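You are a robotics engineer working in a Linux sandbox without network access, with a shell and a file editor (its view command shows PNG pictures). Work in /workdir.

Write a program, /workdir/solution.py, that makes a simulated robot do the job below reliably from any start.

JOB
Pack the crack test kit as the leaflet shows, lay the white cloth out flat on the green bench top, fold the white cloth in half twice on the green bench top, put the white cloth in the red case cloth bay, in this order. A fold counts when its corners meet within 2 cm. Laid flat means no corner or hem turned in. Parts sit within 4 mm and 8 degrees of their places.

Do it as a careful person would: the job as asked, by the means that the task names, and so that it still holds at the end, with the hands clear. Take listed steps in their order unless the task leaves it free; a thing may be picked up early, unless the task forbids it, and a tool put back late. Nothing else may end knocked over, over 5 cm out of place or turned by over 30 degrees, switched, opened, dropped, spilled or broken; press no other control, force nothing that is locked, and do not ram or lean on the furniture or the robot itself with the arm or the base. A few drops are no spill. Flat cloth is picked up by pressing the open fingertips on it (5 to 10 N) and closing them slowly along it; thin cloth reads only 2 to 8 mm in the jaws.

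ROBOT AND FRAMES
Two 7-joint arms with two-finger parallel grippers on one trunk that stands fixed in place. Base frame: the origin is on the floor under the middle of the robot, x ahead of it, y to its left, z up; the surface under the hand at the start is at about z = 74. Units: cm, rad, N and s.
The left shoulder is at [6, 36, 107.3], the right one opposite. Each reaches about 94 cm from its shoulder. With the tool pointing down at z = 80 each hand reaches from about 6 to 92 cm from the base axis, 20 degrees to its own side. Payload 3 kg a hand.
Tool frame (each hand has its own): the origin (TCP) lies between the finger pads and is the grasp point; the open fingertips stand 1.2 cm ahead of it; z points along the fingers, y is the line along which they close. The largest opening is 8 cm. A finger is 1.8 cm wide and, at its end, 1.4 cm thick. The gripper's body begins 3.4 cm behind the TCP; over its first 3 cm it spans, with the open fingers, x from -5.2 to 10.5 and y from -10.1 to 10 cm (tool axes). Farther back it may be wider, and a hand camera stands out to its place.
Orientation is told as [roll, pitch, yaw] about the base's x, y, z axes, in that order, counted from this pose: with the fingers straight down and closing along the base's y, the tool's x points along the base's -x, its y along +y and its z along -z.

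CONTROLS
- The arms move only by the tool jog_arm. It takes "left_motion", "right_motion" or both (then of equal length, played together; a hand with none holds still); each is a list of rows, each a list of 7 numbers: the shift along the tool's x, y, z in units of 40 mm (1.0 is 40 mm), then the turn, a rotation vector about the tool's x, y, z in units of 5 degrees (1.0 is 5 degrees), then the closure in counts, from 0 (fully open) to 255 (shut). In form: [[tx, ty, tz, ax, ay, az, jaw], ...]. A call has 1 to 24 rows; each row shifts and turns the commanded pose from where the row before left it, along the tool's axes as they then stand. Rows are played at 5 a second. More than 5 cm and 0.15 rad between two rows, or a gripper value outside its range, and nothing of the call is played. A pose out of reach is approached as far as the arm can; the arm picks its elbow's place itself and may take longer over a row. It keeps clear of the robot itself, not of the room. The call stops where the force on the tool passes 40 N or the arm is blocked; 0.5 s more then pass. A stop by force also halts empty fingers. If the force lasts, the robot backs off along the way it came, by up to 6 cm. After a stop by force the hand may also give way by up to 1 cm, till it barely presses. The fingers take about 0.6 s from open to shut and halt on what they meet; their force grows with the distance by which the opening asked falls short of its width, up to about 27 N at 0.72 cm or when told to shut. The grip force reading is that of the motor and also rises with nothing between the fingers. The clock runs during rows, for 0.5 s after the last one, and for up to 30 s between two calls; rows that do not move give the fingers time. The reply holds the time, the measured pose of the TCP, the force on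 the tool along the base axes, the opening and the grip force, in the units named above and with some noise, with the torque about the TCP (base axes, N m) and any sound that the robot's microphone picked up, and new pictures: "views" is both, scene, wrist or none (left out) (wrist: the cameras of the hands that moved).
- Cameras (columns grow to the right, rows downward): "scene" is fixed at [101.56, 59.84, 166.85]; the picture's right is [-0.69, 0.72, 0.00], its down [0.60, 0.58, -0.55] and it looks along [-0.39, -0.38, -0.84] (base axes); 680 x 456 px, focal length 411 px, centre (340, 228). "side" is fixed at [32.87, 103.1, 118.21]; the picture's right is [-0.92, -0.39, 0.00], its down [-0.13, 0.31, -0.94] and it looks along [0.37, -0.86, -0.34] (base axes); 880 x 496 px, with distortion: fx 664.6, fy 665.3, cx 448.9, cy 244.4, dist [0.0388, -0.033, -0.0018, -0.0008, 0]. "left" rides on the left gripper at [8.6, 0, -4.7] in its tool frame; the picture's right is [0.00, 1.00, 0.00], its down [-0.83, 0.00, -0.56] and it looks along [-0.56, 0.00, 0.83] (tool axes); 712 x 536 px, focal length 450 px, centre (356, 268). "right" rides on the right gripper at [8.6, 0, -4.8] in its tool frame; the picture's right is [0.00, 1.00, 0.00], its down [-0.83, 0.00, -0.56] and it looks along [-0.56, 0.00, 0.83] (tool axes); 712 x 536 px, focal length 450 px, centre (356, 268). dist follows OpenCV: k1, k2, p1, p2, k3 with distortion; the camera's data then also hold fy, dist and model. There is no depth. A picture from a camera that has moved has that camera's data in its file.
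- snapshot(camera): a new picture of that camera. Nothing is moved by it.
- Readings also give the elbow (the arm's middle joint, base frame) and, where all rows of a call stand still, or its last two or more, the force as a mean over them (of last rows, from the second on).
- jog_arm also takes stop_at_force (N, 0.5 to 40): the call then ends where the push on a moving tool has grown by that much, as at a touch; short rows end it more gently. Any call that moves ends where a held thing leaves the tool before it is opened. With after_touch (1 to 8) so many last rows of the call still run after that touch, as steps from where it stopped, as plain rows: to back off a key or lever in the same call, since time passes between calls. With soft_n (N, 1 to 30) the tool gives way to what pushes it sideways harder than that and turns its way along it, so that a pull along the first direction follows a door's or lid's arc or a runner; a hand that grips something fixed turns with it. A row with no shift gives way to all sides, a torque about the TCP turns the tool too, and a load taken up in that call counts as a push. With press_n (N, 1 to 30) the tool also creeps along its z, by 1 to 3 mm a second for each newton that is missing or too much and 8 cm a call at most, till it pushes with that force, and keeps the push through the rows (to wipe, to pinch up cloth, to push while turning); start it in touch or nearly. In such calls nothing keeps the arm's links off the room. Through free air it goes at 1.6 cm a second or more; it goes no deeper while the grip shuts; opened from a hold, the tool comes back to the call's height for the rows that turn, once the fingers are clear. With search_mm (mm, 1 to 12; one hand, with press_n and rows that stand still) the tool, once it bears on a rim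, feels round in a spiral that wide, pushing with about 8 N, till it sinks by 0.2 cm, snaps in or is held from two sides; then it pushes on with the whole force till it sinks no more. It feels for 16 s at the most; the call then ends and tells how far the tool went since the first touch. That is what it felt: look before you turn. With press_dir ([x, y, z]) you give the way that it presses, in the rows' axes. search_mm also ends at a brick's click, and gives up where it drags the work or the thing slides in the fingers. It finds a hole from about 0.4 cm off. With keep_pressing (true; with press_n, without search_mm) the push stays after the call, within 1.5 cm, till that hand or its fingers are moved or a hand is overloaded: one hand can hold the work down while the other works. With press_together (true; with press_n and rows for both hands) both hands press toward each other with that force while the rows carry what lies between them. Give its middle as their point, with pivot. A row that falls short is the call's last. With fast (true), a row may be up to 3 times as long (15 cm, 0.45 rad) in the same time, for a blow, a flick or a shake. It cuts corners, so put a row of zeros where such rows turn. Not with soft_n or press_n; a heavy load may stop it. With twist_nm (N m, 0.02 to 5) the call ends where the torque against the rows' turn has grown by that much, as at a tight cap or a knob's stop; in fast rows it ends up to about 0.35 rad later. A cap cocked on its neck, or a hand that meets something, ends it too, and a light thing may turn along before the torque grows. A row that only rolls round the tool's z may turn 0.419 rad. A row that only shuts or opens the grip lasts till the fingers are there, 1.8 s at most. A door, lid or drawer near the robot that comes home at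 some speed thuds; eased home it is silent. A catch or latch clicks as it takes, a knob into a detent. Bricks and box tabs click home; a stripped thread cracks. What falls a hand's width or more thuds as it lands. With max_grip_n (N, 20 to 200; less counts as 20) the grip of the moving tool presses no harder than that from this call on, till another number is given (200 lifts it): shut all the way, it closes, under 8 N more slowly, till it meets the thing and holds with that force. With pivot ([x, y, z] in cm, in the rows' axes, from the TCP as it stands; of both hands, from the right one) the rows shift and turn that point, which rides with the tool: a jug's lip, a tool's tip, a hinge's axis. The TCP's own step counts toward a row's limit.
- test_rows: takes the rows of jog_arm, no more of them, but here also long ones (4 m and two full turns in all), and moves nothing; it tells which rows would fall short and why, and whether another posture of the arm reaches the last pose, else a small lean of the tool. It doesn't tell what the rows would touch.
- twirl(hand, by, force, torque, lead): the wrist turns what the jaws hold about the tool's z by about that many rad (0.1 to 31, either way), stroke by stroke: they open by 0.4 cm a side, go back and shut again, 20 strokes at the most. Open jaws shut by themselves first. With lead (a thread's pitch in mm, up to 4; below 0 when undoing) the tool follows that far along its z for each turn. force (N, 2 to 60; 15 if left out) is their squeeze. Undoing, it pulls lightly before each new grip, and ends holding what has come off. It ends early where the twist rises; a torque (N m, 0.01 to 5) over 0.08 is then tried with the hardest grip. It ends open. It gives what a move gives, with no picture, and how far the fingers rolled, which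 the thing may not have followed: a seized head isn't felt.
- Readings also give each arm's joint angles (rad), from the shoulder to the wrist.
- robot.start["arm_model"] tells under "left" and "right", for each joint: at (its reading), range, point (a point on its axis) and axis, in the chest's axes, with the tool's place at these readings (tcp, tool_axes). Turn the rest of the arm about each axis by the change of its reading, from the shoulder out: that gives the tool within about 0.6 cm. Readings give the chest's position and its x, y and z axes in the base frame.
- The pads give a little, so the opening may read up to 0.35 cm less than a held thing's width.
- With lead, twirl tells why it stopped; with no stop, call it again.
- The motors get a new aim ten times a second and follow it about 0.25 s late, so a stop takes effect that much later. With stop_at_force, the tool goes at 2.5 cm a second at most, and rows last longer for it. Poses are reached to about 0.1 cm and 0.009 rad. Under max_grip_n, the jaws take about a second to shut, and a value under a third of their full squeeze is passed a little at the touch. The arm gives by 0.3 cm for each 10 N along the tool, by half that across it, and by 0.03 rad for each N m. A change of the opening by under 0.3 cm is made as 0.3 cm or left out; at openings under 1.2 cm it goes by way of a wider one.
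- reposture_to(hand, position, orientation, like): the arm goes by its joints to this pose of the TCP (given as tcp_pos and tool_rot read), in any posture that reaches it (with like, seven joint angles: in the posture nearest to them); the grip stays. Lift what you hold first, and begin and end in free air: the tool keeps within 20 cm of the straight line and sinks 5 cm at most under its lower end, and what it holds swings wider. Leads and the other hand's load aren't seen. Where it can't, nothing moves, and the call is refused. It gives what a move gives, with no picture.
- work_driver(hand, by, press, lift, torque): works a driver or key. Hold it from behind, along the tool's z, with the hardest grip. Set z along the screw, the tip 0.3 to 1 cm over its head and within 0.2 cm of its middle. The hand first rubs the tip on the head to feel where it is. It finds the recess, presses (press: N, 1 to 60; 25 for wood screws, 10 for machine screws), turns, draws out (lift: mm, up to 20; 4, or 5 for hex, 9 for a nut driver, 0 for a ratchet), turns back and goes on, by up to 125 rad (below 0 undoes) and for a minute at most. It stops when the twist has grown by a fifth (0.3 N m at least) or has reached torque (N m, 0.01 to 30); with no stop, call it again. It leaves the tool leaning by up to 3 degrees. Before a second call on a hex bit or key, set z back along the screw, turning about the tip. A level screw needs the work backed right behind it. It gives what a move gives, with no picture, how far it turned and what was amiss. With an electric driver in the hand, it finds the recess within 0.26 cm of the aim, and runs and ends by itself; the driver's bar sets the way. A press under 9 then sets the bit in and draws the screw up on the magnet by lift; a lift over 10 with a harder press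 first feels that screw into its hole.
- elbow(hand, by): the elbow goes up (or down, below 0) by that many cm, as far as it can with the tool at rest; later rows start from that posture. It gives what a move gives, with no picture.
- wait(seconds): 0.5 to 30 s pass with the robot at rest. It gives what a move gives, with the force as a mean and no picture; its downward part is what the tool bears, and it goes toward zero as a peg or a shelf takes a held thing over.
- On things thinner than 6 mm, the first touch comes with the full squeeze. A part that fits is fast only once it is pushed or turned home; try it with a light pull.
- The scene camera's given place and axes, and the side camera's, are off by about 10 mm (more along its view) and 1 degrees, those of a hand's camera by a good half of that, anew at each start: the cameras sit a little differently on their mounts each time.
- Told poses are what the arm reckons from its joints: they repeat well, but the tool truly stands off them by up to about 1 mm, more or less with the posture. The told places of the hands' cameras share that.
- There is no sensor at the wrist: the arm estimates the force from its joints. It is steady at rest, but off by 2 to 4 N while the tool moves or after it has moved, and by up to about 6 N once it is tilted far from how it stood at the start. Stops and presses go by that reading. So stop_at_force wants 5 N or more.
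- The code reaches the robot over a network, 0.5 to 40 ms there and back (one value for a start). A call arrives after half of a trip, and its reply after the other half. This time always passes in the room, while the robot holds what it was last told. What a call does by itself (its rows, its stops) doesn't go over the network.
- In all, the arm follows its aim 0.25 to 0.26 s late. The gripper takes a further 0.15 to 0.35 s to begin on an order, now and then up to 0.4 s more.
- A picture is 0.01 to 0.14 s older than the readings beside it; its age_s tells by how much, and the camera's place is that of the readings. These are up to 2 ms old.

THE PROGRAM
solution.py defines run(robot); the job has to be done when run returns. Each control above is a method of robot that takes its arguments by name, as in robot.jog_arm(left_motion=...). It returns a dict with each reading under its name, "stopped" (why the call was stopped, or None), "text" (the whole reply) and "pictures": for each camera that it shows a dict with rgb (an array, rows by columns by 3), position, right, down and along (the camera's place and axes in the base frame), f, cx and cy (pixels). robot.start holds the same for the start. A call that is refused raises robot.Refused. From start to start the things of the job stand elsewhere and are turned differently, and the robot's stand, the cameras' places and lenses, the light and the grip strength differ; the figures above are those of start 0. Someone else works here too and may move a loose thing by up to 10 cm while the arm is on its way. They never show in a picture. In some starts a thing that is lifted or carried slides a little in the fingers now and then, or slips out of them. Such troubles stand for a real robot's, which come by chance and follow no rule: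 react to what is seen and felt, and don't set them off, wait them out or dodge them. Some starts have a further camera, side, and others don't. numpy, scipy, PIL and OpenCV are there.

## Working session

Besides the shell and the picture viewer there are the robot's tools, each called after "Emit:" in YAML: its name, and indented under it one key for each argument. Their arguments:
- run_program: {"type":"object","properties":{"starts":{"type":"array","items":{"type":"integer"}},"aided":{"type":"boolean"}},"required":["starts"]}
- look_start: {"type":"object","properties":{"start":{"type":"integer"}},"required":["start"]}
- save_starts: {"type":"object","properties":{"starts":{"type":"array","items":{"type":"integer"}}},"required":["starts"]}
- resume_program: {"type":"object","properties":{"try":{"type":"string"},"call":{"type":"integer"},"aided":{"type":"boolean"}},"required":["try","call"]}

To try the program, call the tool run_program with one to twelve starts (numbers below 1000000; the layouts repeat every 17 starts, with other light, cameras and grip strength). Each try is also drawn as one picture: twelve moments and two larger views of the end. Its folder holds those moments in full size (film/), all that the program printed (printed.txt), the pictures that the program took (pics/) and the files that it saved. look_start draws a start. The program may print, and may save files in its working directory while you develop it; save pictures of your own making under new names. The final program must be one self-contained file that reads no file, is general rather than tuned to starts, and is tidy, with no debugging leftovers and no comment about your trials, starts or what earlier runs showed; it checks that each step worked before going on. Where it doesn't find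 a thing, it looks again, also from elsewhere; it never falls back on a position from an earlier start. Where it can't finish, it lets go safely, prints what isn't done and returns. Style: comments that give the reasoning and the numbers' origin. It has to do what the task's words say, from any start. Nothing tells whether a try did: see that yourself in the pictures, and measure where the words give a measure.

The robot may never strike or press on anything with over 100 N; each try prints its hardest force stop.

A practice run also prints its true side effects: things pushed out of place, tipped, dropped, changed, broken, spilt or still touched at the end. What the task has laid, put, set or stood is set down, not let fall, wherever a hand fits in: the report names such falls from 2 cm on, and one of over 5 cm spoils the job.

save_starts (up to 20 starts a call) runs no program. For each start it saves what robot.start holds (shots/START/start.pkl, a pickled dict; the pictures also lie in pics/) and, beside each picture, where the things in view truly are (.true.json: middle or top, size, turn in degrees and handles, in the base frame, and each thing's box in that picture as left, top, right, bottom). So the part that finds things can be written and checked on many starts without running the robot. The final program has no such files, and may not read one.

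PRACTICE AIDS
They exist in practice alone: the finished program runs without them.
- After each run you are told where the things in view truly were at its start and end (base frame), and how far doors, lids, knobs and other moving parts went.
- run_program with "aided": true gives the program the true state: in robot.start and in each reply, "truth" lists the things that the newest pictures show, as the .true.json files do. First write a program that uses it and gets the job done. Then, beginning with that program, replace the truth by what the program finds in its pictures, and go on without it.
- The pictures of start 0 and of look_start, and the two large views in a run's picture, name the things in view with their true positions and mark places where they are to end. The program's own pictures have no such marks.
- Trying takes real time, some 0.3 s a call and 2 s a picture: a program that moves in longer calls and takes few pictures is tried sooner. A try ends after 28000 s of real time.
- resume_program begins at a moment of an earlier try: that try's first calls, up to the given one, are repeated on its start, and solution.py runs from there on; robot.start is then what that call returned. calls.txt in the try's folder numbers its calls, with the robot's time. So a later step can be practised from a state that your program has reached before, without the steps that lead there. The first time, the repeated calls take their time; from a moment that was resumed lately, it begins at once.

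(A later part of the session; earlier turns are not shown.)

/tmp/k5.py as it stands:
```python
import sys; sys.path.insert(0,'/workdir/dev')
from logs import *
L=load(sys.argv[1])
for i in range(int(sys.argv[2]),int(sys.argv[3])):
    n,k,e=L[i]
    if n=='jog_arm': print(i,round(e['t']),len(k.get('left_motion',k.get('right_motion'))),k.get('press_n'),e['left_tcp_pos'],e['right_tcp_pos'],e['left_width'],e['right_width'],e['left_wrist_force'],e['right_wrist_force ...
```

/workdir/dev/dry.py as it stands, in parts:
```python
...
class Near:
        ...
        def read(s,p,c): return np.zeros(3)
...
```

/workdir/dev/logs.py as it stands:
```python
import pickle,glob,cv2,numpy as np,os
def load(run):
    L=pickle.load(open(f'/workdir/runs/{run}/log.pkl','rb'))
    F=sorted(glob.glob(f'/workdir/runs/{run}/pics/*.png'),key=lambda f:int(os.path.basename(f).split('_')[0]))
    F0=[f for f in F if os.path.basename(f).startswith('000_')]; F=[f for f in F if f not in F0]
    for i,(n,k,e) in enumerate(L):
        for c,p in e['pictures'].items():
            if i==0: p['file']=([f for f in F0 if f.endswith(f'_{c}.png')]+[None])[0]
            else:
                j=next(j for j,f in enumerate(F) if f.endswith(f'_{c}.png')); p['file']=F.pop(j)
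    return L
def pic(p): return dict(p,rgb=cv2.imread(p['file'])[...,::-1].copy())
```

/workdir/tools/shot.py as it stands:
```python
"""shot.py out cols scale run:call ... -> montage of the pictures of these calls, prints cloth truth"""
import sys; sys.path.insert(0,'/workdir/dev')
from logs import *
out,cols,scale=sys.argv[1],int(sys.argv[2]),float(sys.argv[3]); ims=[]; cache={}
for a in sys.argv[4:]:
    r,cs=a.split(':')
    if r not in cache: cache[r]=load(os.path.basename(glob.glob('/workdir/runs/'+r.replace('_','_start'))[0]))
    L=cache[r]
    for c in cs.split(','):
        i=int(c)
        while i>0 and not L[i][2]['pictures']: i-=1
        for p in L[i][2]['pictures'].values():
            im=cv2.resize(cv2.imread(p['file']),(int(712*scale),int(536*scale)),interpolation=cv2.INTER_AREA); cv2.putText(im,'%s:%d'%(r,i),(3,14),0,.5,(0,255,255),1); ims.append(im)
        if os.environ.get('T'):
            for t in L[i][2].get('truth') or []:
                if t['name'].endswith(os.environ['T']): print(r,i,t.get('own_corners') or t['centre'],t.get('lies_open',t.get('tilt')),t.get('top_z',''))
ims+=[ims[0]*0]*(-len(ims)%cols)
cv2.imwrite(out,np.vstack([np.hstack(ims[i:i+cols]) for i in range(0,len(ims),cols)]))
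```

View /workdir/view/a.png

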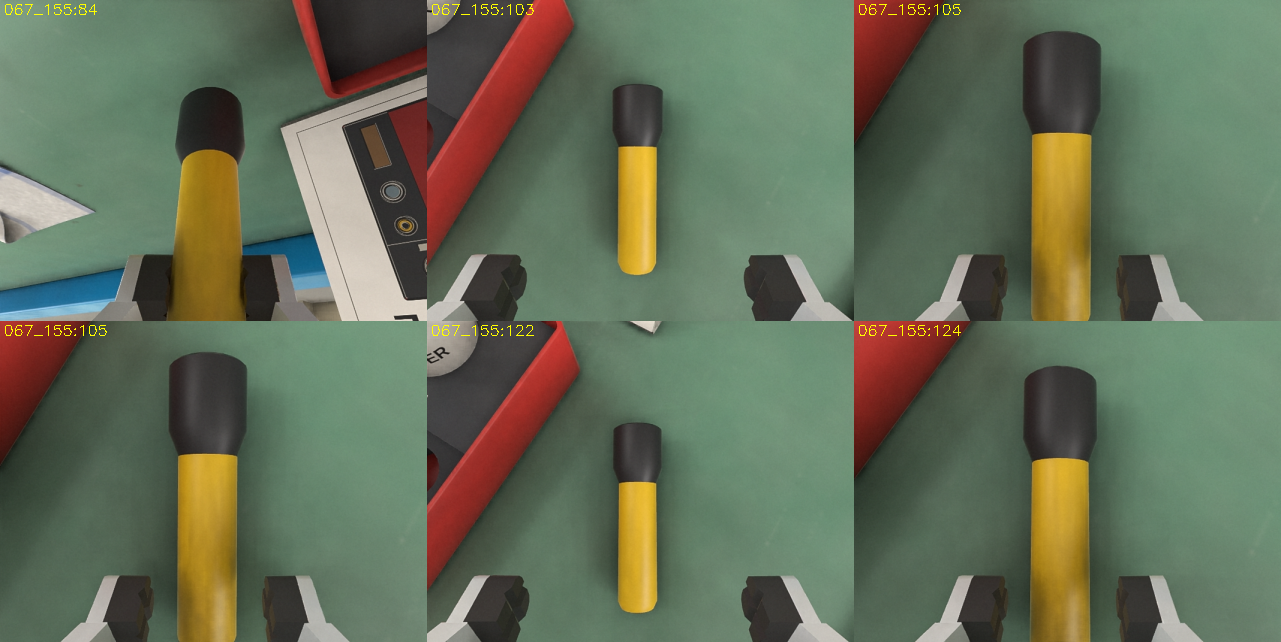

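```bash
cd /workdir && grep -v "search_part\|find_in_fingers\|plan_transfer\|CLOTH\|Sheet\." runs/067_start162/notes.txt | cut -c1-200 | head -70; echo ======; grep -v "search_part\|find_in_fingers\|plan_transfer\|Sheet\.\|Case.fitted\|is_there" runs/067_start164/notes.txt | cut -c1-150 | head -75
```

```text
[0 0s] VAR {'inside': (9.2, 4.6), 'force': 15, 'ridge': 1.5, 'push': 11, 'spill': None, 'bay': [(4.2, 3.4, 10), (5.4, 4.6, 10), (5.4, 4.6, 16), (5.4, 4.6, 16)]} /workdir/runs/067_start162
[3 5s] Case.fitted  -> (case[59.83, 35.08] -0.004 0.99)
[11 18s] Case.fitted  -> (case[59.83, 35.08] -0.004 0.99)
[11 18s] Case.fitted  -> (case[60.1, 34.75] -0.003 0.88)
[11 18s] Case.fitted  -> (case[60.11, 35.28] -0.003 0.88)
[11 18s] Case.fitted  -> (case[60.63, 35.28] -0.004 0.92)
[11 18s] Case.fitted  -> (case[60.82, 34.77] -0.004 0.86)
[11 18s] calibrate  -> (case[60.43, 34.94] -0.000 1.00)
[16 36s] Case.fitted  -> (case[59.17, 34.86] -0.020 0.49)
[16 36s] Case.fitted  -> (case[60.18, 34.21] 0.007 0.53)
[16 36s] calibrate  -> (case[60.47, 35.07] 0.000 1.00)
[31 72s] take  -> (blue can[61.22, 10.54, 76.98] -)
[33 76s] Case.fitted  -> (case[60.43, 34.89] 0.000 1.00)
[35 82s] lower_into  -> True
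[38 84s] is_there  -> True
[38 84s] transfer  -> True
[47 96s] take  -> (red can[79.72, 11.64, 76.93] -)
[49 100s] Case.fitted  -> (case[60.45, 34.91] 0.000 1.00)
[54 108s] STOP stopped in row 17 (left hand): the force on the tool changed by as much as was asked; the commanded pose now lies on the row's line, as far along as the tool got
[54 108s] lower_into  -> True
[57 110s] is_there  -> True
[57 110s] transfer  -> True
[66 121s] take  -> (white can[70.94, 10.89, 76.88] -)
[68 124s] Case.fitted  -> (case[60.38, 34.89] 0.002 1.00)
[73 132s] STOP stopped in row 17 (left hand): the force on the tool changed by as much as was asked; the commanded pose now lies on the row's line, as far along as the tool got
[73 132s] lower_into  -> True
[76 134s] is_there  -> True
[76 134s] transfer  -> True
[85 147s] take  -> (torch[88.46, 1.67, 77.11] -)
[87 151s] Case.fitted  -> (case[60.46, 34.88] -0.001 1.00)
[90 156s] lower_into  -> True
[93 158s] is_there  -> True
[93 158s] transfer  -> True
[102 172s] take  -> (magnifier[67.35, 3.2, 77.1] -)
[104 175s] Case.fitted  -> (case[60.38, 34.86] 0.000 1.00)
[106 179s] lower_into  -> True
[109 181s] is_there  -> True
[109 181s] transfer  -> True
[113 188s] take  -> None
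[113 188s] transfer  -> False
[117 193s] is_there  -> False
[121 199s] is_perched  -> False
[121 199s] is_perched  -> False
[121 199s] is_there  -> False
[130 221s] find_again  -> None
[133 229s] STOP stopped in row 5 (left hand): the force on the tool changed by as much as was asked; the commanded pose now lies on the row's line, as far along as the tool got
[134 230s] take  -> None
[134 230s] transfer  -> False
[138 235s] is_there  -> True
[138 235s] find_again  -> None
[143 243s] take  -> None
[143 243s] transfer  -> False
[147 248s] is_there  -> True
[147 248s] find_again  -> None
[155 260s] STOP stopped in row 4 (left hand): the force on the tool changed by as much as was asked; the commanded pose now lies on the row's line, as far along as the tool got
[157 262s] take  -> None
[157 262s] transfer  -> False
[161 267s] is_there  -> True
[161 267s] find_again  -> None
[168 277s] take  -> (brush[54.43, 14.39, 76.88]y2.93 -)
[170 279s] Case.fitted  -> (case[60.5, 35.09] -0.023 0.79)
[173 284s] STOP stopped in row 5 (left hand): the force on the tool changed by as much as was asked; the commanded pose now lies on the row's line, as far along as the tool got
[176 287s] STOP stopped in row 5 (left hand): the force on the tool changed by as much as was asked; the commanded pose now lies on the row's line, as far along as the tool got
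[180 290s] STOP stopped in row 5 (left hand): the force on the tool changed by as much as was asked; the commanded pose now lies on the row's line, as far along as the tool got
[186 296s] STOP stopped in row 6 (left hand): the force on the tool changed by as much as was asked; the commanded pose now lies on the row's line, as far along as the tool got
[186 296s] lower_into  -> True
[189 298s] is_perched  -> False
[189 298s] is_there  -> True
[189 298s] transfer  -> True
[193 304s] Case.fitted  -> (case[60.5, 35.58] -0.023 0.98)
======
[0 0s] VAR {'inside': (9.2, 2.3), 'force': 15, 'ridge': 2.9, 'push': 11, 'spill': None, 'bay': [(4.2, 3.4, 10), (5.4, 4.6, 10), (5.4, 4.6, 16), (5.4, 
[11 17s] calibrate  -> (case[60.48, 20.05] -0.000 1.00)
[16 38s] calibrate  -> (case[60.5, 20.17] -0.000 1.00)
[31 73s] take  -> (blue can[52.97, -1.29, 77.09] -)
[38 84s] lower_into  -> True
[41 86s] transfer  -> True
[50 100s] take  -> (red can[74.82, -15.79, 77.0] -)
[55 111s] lower_into  -> True
[58 113s] transfer  -> True
[67 125s] take  -> (white can[67.37, -6.04, 76.99] -)
[72 134s] lower_into  -> True
[75 136s] transfer  -> True
[84 148s] take  -> (torch[44.57, -13.13, 77.18] -)
[90 157s] lower_into  -> True
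[93 159s] transfer  -> True
[97 166s] take  -> None
[97 166s] transfer  -> False
[111 188s] find_again  -> None
[118 199s] take  -> (magnifier[53.7, -6.76, 77.32] -)
[123 206s] STOP stopped in row 5 (left hand): the force on the tool changed by as much as was asked; the commanded pose now lies on the row's line, as
[127 210s] lower_into  -> True
[130 213s] transfer  -> True
[140 230s] take  -> (brush[75.3, -3.51, 76.61]y1.87 -)
[145 239s] lower_into  -> True
[148 241s] transfer  -> True
[157 258s] take  -> (brush[58.53, -12.28, 76.93]y0.01 -)
[162 265s] lower_into  -> True
[165 268s] is_perched  -> False
[165 268s] transfer  -> True
[169 273s] is_perched  -> False
[169 273s] mounts [ 0.36  0.34  1.09  0.01  0.   -0.  ] [-0.65  0.62 -1.03  0.    0.01  0.  ]
[172 281s] CLOTH seen 0.54 [[54.1, -34.5, 74.2], [44.9, -49.4, 74.2], [77.9, -43.1, 74.1], [86.2, -23.5, 74.1]] 0.54 76.40
[172 281s] is_flat  -> False
[172 281s] plan_lift  -> ([-12.0, 10.0] 0.35 {left:P[84.2, -25.2, 75.5] y-0.84 t0.00 r0.00 g3.0 right:P[75.4, -42.5, 75.5] y1.87 t0.00 r0.00 g3.0})
[179 299s] slide (right P[62.6, -33.5, 75.5] y-1.80 t0.00 r0.00 g7.0 ([-12.6, 8.87] 0.35)) -> None
[181 302s] CLOTH seen 0.55 [[41.9, -28.0, 74.2], [37.8, -45.5, 74.1], [67.9, -31.4, 74.1], [71.6, -10.8, 74.1]] 0.55 76.50
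[181 302s] is_flat  -> False
[181 302s] plan_lift  -> ([-2.0, 4.0] 0.00 {left:P[70.0, -13.0, 75.5] y-0.63 t0.00 r0.00 g3.0 right:P[65.2, -31.6, 75.5] y2.11 t0.00 r0.00 g3.0})
[188 319s] slide (right P[51.6, -18.5, 75.5] y-1.20 t0.00 r0.00 g7.0 ([-2.0, 4.0] 0.00)) -> None
[190 322s] CLOTH seen 0.55 [[37.3, -21.8, 73.0], [35.2, -41.1, 74.0], [66.1, -28.4, 74.1], [69.6, -7.5, 74.1]] 0.55 76.50
[190 322s] is_flat  -> False
[190 322s] plan_lift  -> ([0.0, 0.0] 0.00 {left:P[68.0, -9.7, 75.5] y-0.61 t0.00 r0.00 g3.0 right:P[63.4, -28.5, 75.5] y2.08 t0.00 r0.00 g3.0})
[199 346s] pinch  -> ()
[199 346s] laying_place  -> (34.00 -22.97)
[201 355s] STOP stopped in row 9 (right hand): the force on the tool changed by as much as was asked; the commanded pose now lies on the row's line, a
[201 355s] span 33.76 32.35 34.00
[213 386s] CLOTH seen 0.99 [[39.5, -9.1, 74.1], [45.3, -46.0, 74.2], [81.2, -40.5, 74.9], [76.5, -4.2, 74.1]] 0.99 75.10
[220 401s] slide (right P[70.6, -24.5, 75.5] y-1.50 t0.00 r0.00 g7.0 ([3.0, 0.0] 0.00)) -> None
[224 407s] CLOTH seen 1.00 [[42.4, -8.7, 74.1], [47.0, -45.4, 74.2], [83.6, -41.0, 74.9], [79.2, -4.1, 74.1]] 1.00 75.00
[224 407s] is_flat  -> True
[224 407s] CLOTH flat 1.00 [[42.4, -8.7, 74.1], [47.0, -45.4, 74.2], [83.6, -41.0, 74.9], [79.2, -4.1, 74.1]] 1.00 75.00
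[224 407s] blue_hems  -> (0.09 -0.12 -0.11 0.07)
[228 416s] CLOTH before 52.4 [[42.4, -8.7, 74.1], [47.0, -45.4, 74.2], [83.6, -41.0, 74.9], [79.2, -4.1, 74.1]] 1.00 75.00
[228 416s] aims [ 62.44 -15.54  75.5 ] [ 65.32 -40.9   75.5 ]
[233 440s] pinch  -> ()
[235 440s] CLOTH pinched 50.0 [[44.2, -8.5, 74.1], [49.2, -45.5, 74.2], [82.0, -41.3, 74.9], [77.4, -4.5, 74.1]] 0.90 77.30
[235 440s] widths 0.19 0.21
[235 440s] pinch_middle_line  -> True
[238 446s] CLOTH hanging 32.9 [[37.6, -7.4, 75.0], [33.0, -40.0, 77.2], [34.0, -40.0, 77.4], [38.8, -8.5, 75.7]] 0.14 95.40
[247 470s] CLOTH strip 0.9/0.4 [[50.0, -2.8, 74.2], [50.3, -40.3, 74.5], [50.7, -40.5, 74.1], [50.5, -3.5, 74.2]] 0.51 75.70
[247 470s] blue_hems  -> (0.05 -0.11 -0.11 0.06)
[247 470s] folding_place  -> [61.7, -22.97]
[254 485s] slide (right P[59.4, -21.6, 75.5] y0.00 t0.00 r0.00 g8.0 ([2.29, -1.33] 1.57)) -> None
[260 497s] CLOTH before 37.6 [[42.6, -31.7, 74.2], [80.0, -32.8, 74.5], [80.2, -32.5, 74.1], [43.3, -31.3, 74.2]] 0.51 75.70
[260 497s] aims [ 62.28 -15.27  75.5 ] [ 61.31 -30.37  75.5 ]
[268 509s] CLOTH ridge 34.8 [[44.2, -32.1, 74.3], [78.8, -32.6, 74.5], [79.0, -32.2, 74.1], [44.7, -31.5, 74.2]] 0.48 76.80
[272 525s] STOP stopped in row 9 (right hand): the held thing left the tool; the commanded pose is now the measured one
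[274 533s] pinch  -> ()
[276 533s] CLOTH pinched 28.3 [[48.1, -32.5, 74.3], [75.4, -32.2, 74.4], [76.4, -31.5, 74.1], [48.1, -31.7, 74.1]] 0.38 80.50
[276 533s] widths 0.42 0.45
[276 533s] pinch_middle_line  -> True
[278 539s] CLOTH hanging 2.7 [[36.0, -32.7, 81.0], [37.5, -31.7, 79.7], [37.1, -30.2, 78.3], [35.5, -31.3, 81.2]] 0.07 98.20
[286 562s] CLOTH square 3.4 [[53.9, -33.3, 74.2], [53.8, -31.7, 74.1], [52.3, -30.3, 74.5], [53.7, -31.9, 74.3]] 0.27 77.40
[293 576s] slide (right P[62.6, -23.0, 75.8] y0.03 t0.00 r0.00 g8.0 ([-10.18, 5.02] 1.54)) -> None
[296 584s] CLOTH turned 3.4 [[62.7, -27.3, 74.2], [61.0, -27.3, 74.1], [59.6, -28.7, 74.5], [61.3, -27.4, 74.3]] 0.27 77.40
```

```bash
cd /workdir && sed -n '/^\[109/,/^\[170/p' runs/067_start162/notes.txt | grep "brush\|plan_tr" | cut -c1-200; python3 /tmp/k5.py 067_start162 110 168 | cut -c1-150; T=brush python3 tools/shot.py view/a.png 4 0.45 067_162:112,132,133,141,143,153,155,167; sed -n '/^\[148/,/^\[157/p' runs/067_start164/notes.txt | cut -c1-200;  sed -n '/^\[130/,/^\[148/p' runs/067_start164/notes.txt | grep plan_tr| cut -c1-200
```

```text
[111 185s] plan_transfer  -> (0.25 P[48.5, 9.8, 76.3] y-0.21 t0.00 r0.00 g4.1 P[49.6, 23.6, 78.0] y-0.00 t0.00 r0.00 g3.3)
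[130 221s] search_part  -> (brush[54.48, 14.98, 74.0]y2.92 0.98)
[130 221s] plan_transfer  -> (2.64 P[54.5, 15.0, 76.4] y-0.22 t0.30 r0.00 g4.1 P[49.6, 23.6, 78.2] y-0.00 t0.30 r0.00 g3.3)
[138 235s] plan_transfer  -> (2.64 P[54.5, 15.0, 76.4] y-0.21 t0.30 r0.00 g4.1 P[49.6, 23.6, 78.2] y-0.00 t0.30 r0.00 g3.3)
[147 248s] plan_transfer  -> (2.64 P[54.5, 15.0, 76.4] y-0.21 t0.30 r0.00 g4.1 P[49.6, 23.6, 78.2] y-0.00 t0.30 r0.00 g3.3)
[154 258s] find_in_fingers (brush[54.5, 14.86, 76.97]y2.93 0.10 False) -> (brush[54.47, 14.66, 74.41]y2.94 0.79)
[161 267s] plan_transfer  -> (5.12 P[54.4, 14.7, 76.3] y-0.22 t0.00 r0.00 g4.1 P[49.6, 23.6, 78.0] y-0.00 t0.00 r0.00 g3.3)
[161 267s] plan_transfer  -> (5.20 P[54.4, 14.7, 76.3] y-0.22 t0.00 r0.00 g4.1 P[58.4, 4.9, 76.3] y0.00 t0.00 r0.00 g3.3)
[161 267s] plan_transfer  -> (5.49 P[54.4, 14.7, 76.3] y-0.22 t0.00 r0.00 g4.1 P[58.4, 4.9, 76.3] y0.00 t0.00 r0.00 g3.3)
[168 277s] find_in_fingers (brush[54.39, 14.65, 77.01]y2.93 0.10 False) -> (brush[54.43, 14.39, 76.88]y2.93 0.67)
[168 277s] take  -> (brush[54.43, 14.39, 76.88]y2.93 -)
[170 279s] find_in_fingers (brush[49.58, 23.49, 79.47]y3.14 0.15 False) -> (brush[49.57, 23.48, 79.49]y3.14 0.48)
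110 185 13 None [49.72, 5.44, 111.27] [36.04, -51.99, 110.02] 7.96 8.0 [-2.3, 1.1, -0.8] [-1.3, 0.5, -2.3] 
112 188 11 None [48.43, 9.85, 82.27] [36.04, -51.96, 110.02] 7.96 8.0 [-1.0, 0.2, 0.2] [0.5, 1.8, -2.1] 
114 190 7 None [52.82, 8.45, 101.29] [36.06, -51.96, 110.01] 7.96 8.0 [-0.7, 2.3, -2.0] [-0.3, 0.2, -1.8] 
116 193 11 None [48.82, 5.24, 101.28] [36.06, -51.96, 110.01] 7.96 8.0 [-0.1, 0.4, -0.4] [-1.1, -0.1, -2.4] 
118 196 11 None [53.88, 22.32, 101.27] [36.06, -51.95, 110.02] 7.96 8.0 [-0.8, 2.1, -0.7] [-0.4, 1.6, -3.1] 
120 199 11 None [49.94, 19.06, 101.24] [36.05, -51.96, 110.01] 7.96 8.0 [-0.4, 1.0, -0.5] [-1.0, 2.3, -2.8] 
122 203 14 None [35.9, 51.98, 110.12] [36.07, -51.96, 110.01] 7.96 8.0 [0.6, -0.1, 1.1] [0.5, 1.0, -2.4] 
124 214 24 None [69.51, 5.66, 113.13] [36.03, -51.96, 110.04] 7.96 8.0 [-0.6, -1.8, -1.0] [-0.2, 1.9, -1.7] 
125 215 2 None [70.98, 3.7, 113.26] [36.05, -51.96, 110.02] 7.96 8.0 [1.3, -1.9, -1.2] [-0.3, 1.9, -2.3] 
127 218 8 None [47.91, 2.76, 113.15] [36.04, -51.97, 110.03] 7.96 8.0 [1.7, -2.0, 0.3] [-1.6, 2.0, -1.7] 
129 221 14 None [60.6, 0.43, 113.33] [36.05, -51.97, 110.03] 7.96 8.0 [0.1, 1.5, -0.9] [-1.2, 1.6, -2.6] 
131 226 13 None [54.46, 14.96, 82.42] [36.03, -51.97, 110.03] 7.96 8.0 [1.4, 0.3, -0.2] [1.9, 1.1, -1.4] 
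133 229 5 None [54.52, 14.84, 77.17] [36.02, -51.97, 110.03] 4.1 8.0 [0.5, -3.2, 1.1] [0.6, 1.5, -2.1] stopped in row 5 (left hand): the force on the 
134 230 2 None [54.48, 15.01, 82.39] [36.05, -51.96, 110.02] 8.0 8.0 [1.2, -1.2, -1.2] [-0.5, 0.7, -2.6] 
135 232 9 None [58.77, 13.58, 101.27] [36.03, -51.96, 110.03] 8.0 8.0 [-1.0, 0.6, 0.1] [-1.6, 0.4, -1.7] 
137 235 11 None [54.79, 10.38, 101.2] [36.03, -51.97, 110.03] 8.0 8.0 [0.1, 1.9, -0.7] [0.1, 1.5, -2.1] 
139 239 13 None [54.44, 14.93, 82.37] [36.03, -51.97, 110.03] 8.0 8.0 [1.2, -1.7, 0.1] [-0.9, 0.9, -2.8] 
141 242 5 None [54.46, 14.9, 76.39] [36.02, -51.96, 110.04] 4.13 8.0 [0.5, -1.9, 1.9] [-0.8, 1.3, -3.2] 
143 243 2 None [54.44, 15.01, 82.34] [36.06, -51.95, 110.02] 7.96 8.0 [1.3, -1.7, -1.0] [0.0, 0.0, -2.2] 
144 246 9 None [58.72, 13.48, 101.3] [36.03, -51.97, 110.04] 7.96 8.0 [-1.4, 2.2, -0.3] [1.0, 1.5, -1.6] 
146 248 11 None [54.81, 10.32, 101.25] [36.03, -51.97, 110.03] 7.96 8.0 [-0.9, 1.2, 0.3] [0.9, 1.2, -2.2] 
148 252 13 None [54.48, 14.94, 82.38] [36.02, -51.97, 110.04] 7.96 8.0 [1.7, -3.2, 0.4] [-0.5, 0.9, -2.8] 
150 256 5 None [54.43, 14.8, 76.49] [36.03, -51.96, 110.04] 4.13 8.0 [0.6, -2.2, 1.5] [-0.3, 1.3, -2.0] 
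152 257 1 None [54.43, 14.8, 76.49] [36.03, -51.96, 110.03] 2.57 8.0 [0.7, -2.2, 1.7] [-0.3, 1.3, -2.2] 
153 258 3 None [54.45, 14.8, 79.46] [36.04, -51.97, 110.02] 2.5 8.0 [0.1, -2.9, -1.9] [-0.4, 1.2, -1.5] 
155 260 12 None [54.5, 14.84, 78.98] [36.03, -51.96, 110.03] 2.5 8.0 [0.5, -2.5, 0.7] [-0.2, 1.2, -1.0] stopped in row 4 (left hand): the force on the
156 261 1 None [54.5, 14.84, 78.97] [36.03, -51.96, 110.03] 4.99 8.0 [0.6, -2.5, 0.4] [-0.1, 1.5, -1.2] 
157 262 3 None [54.49, 14.87, 84.95] [36.05, -51.95, 110.03] 4.99 8.0 [0.5, -1.2, -1.8] [-0.2, 0.8, -1.2] 
158 264 9 None [58.8, 13.45, 101.21] [36.04, -51.97, 110.03] 8.0 8.0 [-0.9, 1.6, -0.5] [-0.6, 0.2, -3.3] 
160 267 11 None [54.75, 10.23, 101.25] [36.03, -51.97, 110.03] 8.0 8.0 [-1.1, 1.0, -0.9] [-1.0, 1.8, -2.1] 
162 272 12 None [54.39, 14.63, 82.26] [36.02, -51.98, 110.03] 8.0 8.0 [0.7, -0.4, -0.3] [0.2, 0.8, -1.6] 
164 275 5 None [54.4, 14.57, 76.23] [36.03, -51.96, 110.03] 4.13 8.0 [0.6, 0.3, 0.3] [0.6, 0.8, -1.3] 
166 276 1 None [54.4, 14.56, 76.24] [36.03, -51.96, 110.03] 2.54 8.0 [0.7, 0.2, 0.4] [0.5, 1.0, -1.3] 
167 277 3 None [54.41, 14.58, 79.25] [36.04, -51.96, 110.03] 2.54 8.0 [-1.1, -0.5, -2.6] [0.8, 0.9, -1.3] 
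067_162 111 [48.7, 9.9, 76.0] 0 
067_162 132 [54.6, 15.1, 76.0] 0 
067_162 132 [54.6, 15.1, 76.0] 0 
067_162 140 [54.6, 15.1, 76.0] 0 
067_162 142 [54.6, 15.1, 76.0] 0 
067_162 151 [54.6, 15.1, 76.0] 0 
067_162 154 [54.5, 14.8, 76.5] 0 
067_162 165 [54.5, 14.8, 76.0] 0 
[148 241s] is_there  -> True
[148 241s] transfer  -> True
[148 241s] plan_transfer  -> (0.39 P[58.5, -12.0, 76.3] y0.00 t0.00 r0.00 g4.1 P[49.7, 8.7, 78.0] y-0.00 t0.00 r0.00 g3.3)
[157 258s] find_in_fingers (brush[58.47, -12.18, 77.01]y0.01 0.10 False) -> (brush[58.53, -12.28, 76.93]y0.01 0.54)
[132 216s] plan_transfer  -> (8.94 P[75.2, -3.7, 76.3] y-1.28 t0.15 r0.00 g4.1 P[49.7, 8.7, 78.1] y-0.00 t0.15 r0.00 g3.3)
[132 216s] plan_transfer  -> (8.99 P[75.2, -3.7, 76.3] y-1.28 t0.15 r0.00 g4.1 P[58.5, -12.0, 76.3] y0.00 t0.15 r0.00 g3.3)
[132 216s] plan_transfer  -> (1.11 P[75.2, -3.7, 76.3] y1.86 t0.00 r0.00 g4.1 P[58.5, -12.0, 76.3] y0.00 t0.00 r0.00 g3.3)
```

View /workdir/view/a.png

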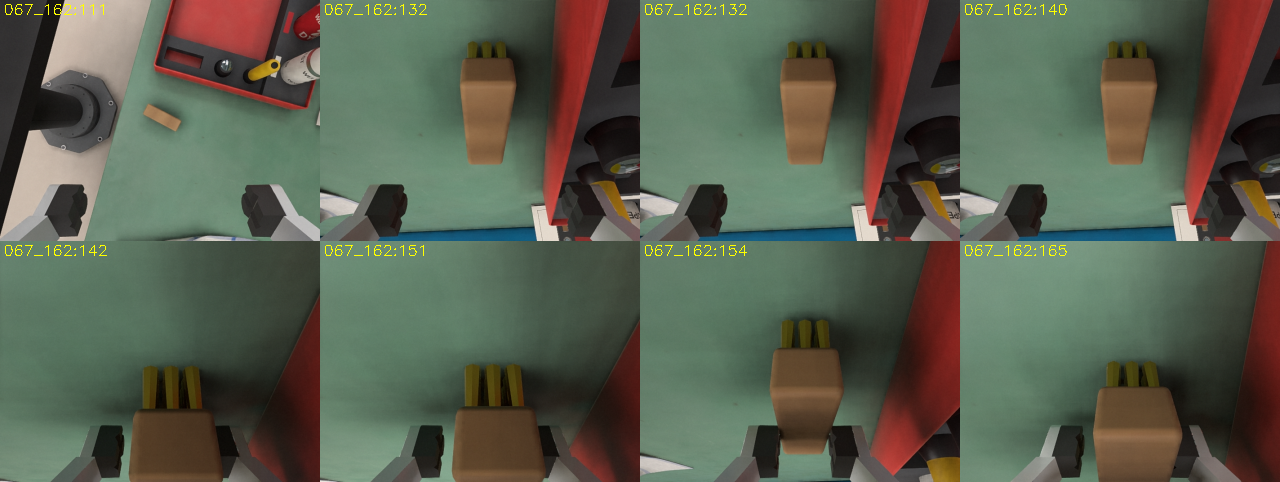

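```bash
cd /workdir && cat > /tmp/k9.py <<'E'
import re,glob,numpy as np,ast,sys
np.set_printoptions(precision=1,suppress=True,sign=' ',floatmode='fixed')
for run in sys.argv[1:]:
  for d in sorted(glob.glob('/workdir/runs/%s_start*'%run)):
    L=open(d+'/notes.txt').read().split('\n'); S={}; W=[]; M=[]
    for l in L:
        m=re.match(r'\[(\d+) \d+s\] CLOTH ([a-z ]+?) [\d./]+ (\[\[.*\]\]) (\S+) (\S+)',l)
        if m: S[m[2]]=np.array(ast.literal_eval(m[3])); S[m[2]+'#']=m[1]; S[m[2]+'z']=m[5]
        if ' width ' in l: W.append(l.split('width')[1].split()[0])
        if 'misfit' in l: M.append(l.split('->')[1].strip())
    if 'bay' not in S: continue
    print(d[-12:],W,M[-2:])
    for t in ('square','turned','bay pinch','bay landed','dropped','bay'):
        if t not in S: continue
        s=S[t][[0,3,1,2],:2]; s=s-s.mean(0)
        lo,la=(-s[:,0],s[:,1]) if t=='square' else (-s[:,1],-s[:,0])
        print('   %-10s #%s long'%(t,S[t+'#']),lo,'lat',la,'max %.1f'%max(np.linalg.norm(p-q) for p in s for q in s),'top',S[t+'z'])
E
python3 /tmp/k9.py 067
```

```text
067_start156 ['0.69'] ['(0.52 1.90 1.62)', '(0.26 2.43 2.56)']
   square     #222 long [-0.5  0.0 -0.2  0.6] lat [-1.1 -0.1  0.1  1.1] max 2.5 top 76.60
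   turned     #232 long [-0.5  0.0 -0.2  0.5] lat [-1.1 -0.1  0.1  1.2] max 2.5 top 76.40
   bay pinch  #240 long [-0.6 -0.0 -0.0  0.7] lat [-1.0 -0.1  0.1  1.1] max 2.5 top 78.70
   bay landed #243 long [-0.9 -0.7  0.9  0.8] lat [-1.7 -0.4  0.6  1.3] max 3.4 top 79.10
   bay        #249 long [-1.0 -0.7  0.9  0.8] lat [-1.7 -0.4  0.6  1.3] max 3.5 top 76.90
067_start157 ['0.36'] ['(0.33 1.86 1.50)', '(0.32 1.80 1.92)']
   square     #242 long [-0.4  0.1 -0.4  0.8] lat [-1.0 -0.1  0.1  1.2] max 2.5 top 77.00
   turned     #252 long [-0.4  0.1 -0.4  0.8] lat [-1.1 -0.2  0.0  1.1] max 2.5 top 76.90
   bay pinch  #260 long [-0.4  0.1 -0.4  0.8] lat [-1.0 -0.2  0.0  1.1] max 2.4 top 78.10
   bay landed #263 long [-0.6 -0.1 -0.0  0.8] lat [-1.1 -0.0  0.1  1.0] max 2.5 top 78.00
   bay        #269 long [-0.6 -0.1 -0.1  0.8] lat [-1.1 -0.0  0.1  1.0] max 2.5 top 77.00
067_start158 ['0.32'] ['(0.06 1.82 1.82)', '(0.56 1.94 1.94)']
   square     #224 long [-0.5  0.9 -0.8  0.6] lat [-1.0  0.8 -0.4  0.5] max 2.3 top 76.30
   turned     #234 long [-0.5  0.8 -0.8  0.5] lat [-1.0  0.9 -0.4  0.6] max 2.3 top 76.30
   bay pinch  #242 long [-0.8  0.8 -0.7  0.8] lat [-0.9  1.0 -0.6  0.4] max 2.5 top 79.40
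   bay landed #245 long [-1.5  0.3  0.1  1.1] lat [-1.2  1.4 -0.5  0.4] max 3.2 top 77.80
   bay        #251 long [-1.5  0.3  0.1  1.1] lat [-1.2  1.4 -0.5  0.4] max 3.2 top 77.50
067_start159 ['0.30', '0.38'] ['(0.33 2.49 2.54)', '(0.45 2.33 3.22)']
   square     #218 long [-0.7 -0.1 -0.7  1.5] lat [-1.3 -0.2 -0.1  1.5] max 3.6 top 77.10
   turned     #228 long [-0.6 -0.1 -0.7  1.4] lat [-1.2 -0.2 -0.1  1.5] max 3.4 top 77.00
   bay pinch  #249 long [-1.3 -0.5 -0.2  2.0] lat [-1.3 -0.2 -0.1  1.4] max 4.3 top 79.00
   bay landed #252 long [-1.4 -1.0  0.3  2.0] lat [-1.6 -0.2  0.2  1.5] max 4.6 top 79.20
   bay        #258 long [-1.4 -1.0  0.3  2.0] lat [-1.6 -0.2  0.2  1.5] max 4.6 top 77.90
067_start160 ['0.32'] ['(0.02 1.10 0.93)', '(-0.03 1.37 1.49)']
   square     #228 long [ 0.0  0.8 -1.2  0.5] lat [-0.7  0.6 -0.7  0.7] max 2.4 top 76.40
   turned     #238 long [ 0.1  0.7 -1.2  0.5] lat [-0.6  0.6 -0.6  0.7] max 2.2 top 76.30
   bay pinch  #246 long [-0.4  0.3 -0.7  0.9] lat [-0.7  0.5 -0.6  0.8] max 2.1 top 79.50
   bay landed #249 long [-0.8 -0.2 -0.1  1.1] lat [-0.6  0.6 -0.6  0.5] max 2.2 top 79.30
   bay        #255 long [-0.8 -0.2 -0.1  1.1] lat [-0.6  0.6 -0.6  0.4] max 2.1 top 76.60
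067_start161 ['0.34'] ['(0.34 1.63 1.23)', '(1.25 2.73 2.30)']
   square     #256 long [ 0.0  0.4 -1.0  0.5] lat [-1.2  0.1  0.2  0.9] max 2.2 top 76.10
   turned     #266 long [ 0.0  0.4 -1.0  0.4] lat [-1.1 -0.0  0.1  1.0] max 2.1 top 76.10
   bay pinch  #274 long [-0.4  0.6 -0.9  0.7] lat [-1.1  0.0  0.1  0.9] max 2.3 top 77.50
   bay landed #277 long [-1.3  0.7 -0.0  0.7] lat [-1.7  0.3  0.4  1.0] max 3.4 top 77.60
   bay        #283 long [-1.4  0.7  0.1  0.7] lat [-1.7  0.3  0.4  1.0] max 3.4 top 77.00
067_start162 ['0.31'] ['(-0.18 0.96 1.18)', '(-0.28 1.62 1.87)']
   square     #288 long [-1.0  0.6  0.1  0.1] lat [-0.9  1.1  0.0 -0.2] max 2.6 top 76.20
   turned     #298 long [-0.9  0.5  0.2  0.1] lat [-1.0  1.1  0.1 -0.2] max 2.5 top 76.10
   bay pinch  #306 long [-1.0  0.5  0.3  0.3] lat [-0.9  1.1 -0.0 -0.2] max 2.5 top 80.40
   bay landed #309 long [-1.1  0.2  0.7  0.4] lat [-1.9  1.2  0.6  0.1] max 3.4 top 81.00
   bay        #315 long [-1.2  0.1  0.6  0.4] lat [-1.9  1.2  0.6  0.1] max 3.4 top 77.10
067_start163 ['0.85'] ['(0.23 2.11 1.63)', '(-0.19 1.59 1.16)']
   square     #230 long [ 0.3  0.7 -1.3  0.3] lat [ 0.5  1.6 -1.5 -0.7] max 3.7 top 76.30
   turned     #240 long [ 0.2  0.6 -1.2  0.4] lat [ 0.5  1.6 -1.5 -0.6] max 3.6 top 76.30
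   bay pinch  #248 long [-0.0  0.5 -1.0  0.5] lat [ 0.6  1.6 -1.6 -0.6] max 3.5 top 78.20
   bay landed #251 long [-0.7 -0.4 -0.0  1.2] lat [-0.1  1.1 -1.1  0.0] max 2.2 top 78.30
   bay        #257 long [-0.8 -0.4  0.1  1.1] lat [-0.1  1.1 -1.1  0.0] max 2.3 top 76.80
067_start165 ['0.75'] ['(0.00 2.21 2.25)', '(0.00 2.23 2.51)']
   square     #288 long [-0.6 -0.2 -0.3  1.2] lat [-1.1 -0.2  0.0  1.2] max 2.9 top 76.40
   turned     #298 long [-0.5 -0.2 -0.3  1.1] lat [-1.1 -0.2  0.1  1.2] max 2.8 top 76.30
   bay pinch  #306 long [-0.9 -0.4 -0.1  1.3] lat [-0.9 -0.1 -0.0  1.1] max 3.0 top 78.30
   bay landed #309 long [-1.0 -0.7  0.4  1.5] lat [-1.2 -0.2  0.1  1.4] max 3.6 top 78.90
   bay        #315 long [-1.0 -0.7  0.3  1.4] lat [-1.2 -0.2  0.1  1.4] max 3.5 top 77.10
067_start166 ['0.22', '0.44'] ['(0.84 3.06 1.53)', '(0.36 2.32 3.52)']
   square     #276 long [-0.5  0.1 -0.3  0.9] lat [-1.6 -0.8  0.5  1.9] max 3.8 top 77.50
   turned     #286 long [-0.6  0.0 -0.4  0.9] lat [-1.6 -0.8  0.6  1.9] max 3.8 top 77.20
   bay pinch  #307 long [-0.9  0.1 -0.2  1.0] lat [-1.6 -0.6  0.4  1.8] max 3.8 top 79.20
   bay landed #310 long [-1.8 -0.2  0.7  1.3] lat [-2.2 -0.0  0.5  1.8] max 5.1 top 79.50
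   bay        #316 long [-1.8 -0.2  0.7  1.3] lat [-2.2 -0.1  0.4  1.8] max 5.1 top 77.80
```

```bash
cd /workdir && python3 tools/shot.py view/a.png 3 0.62 067_156:240,243 067_157:260 067_158:242,245 067_160:246 067_163:248 067_165:306,309; ls runs/067_start156/film | head -20
```

```text
00_0s.png
01_37s.png
02_55s.png
03_84s.png
04_108s.png
05_131s.png
06_168s.png
07_201s.png
08_254s.png
09_323s.png
10_386s.png
11_475s.png
```

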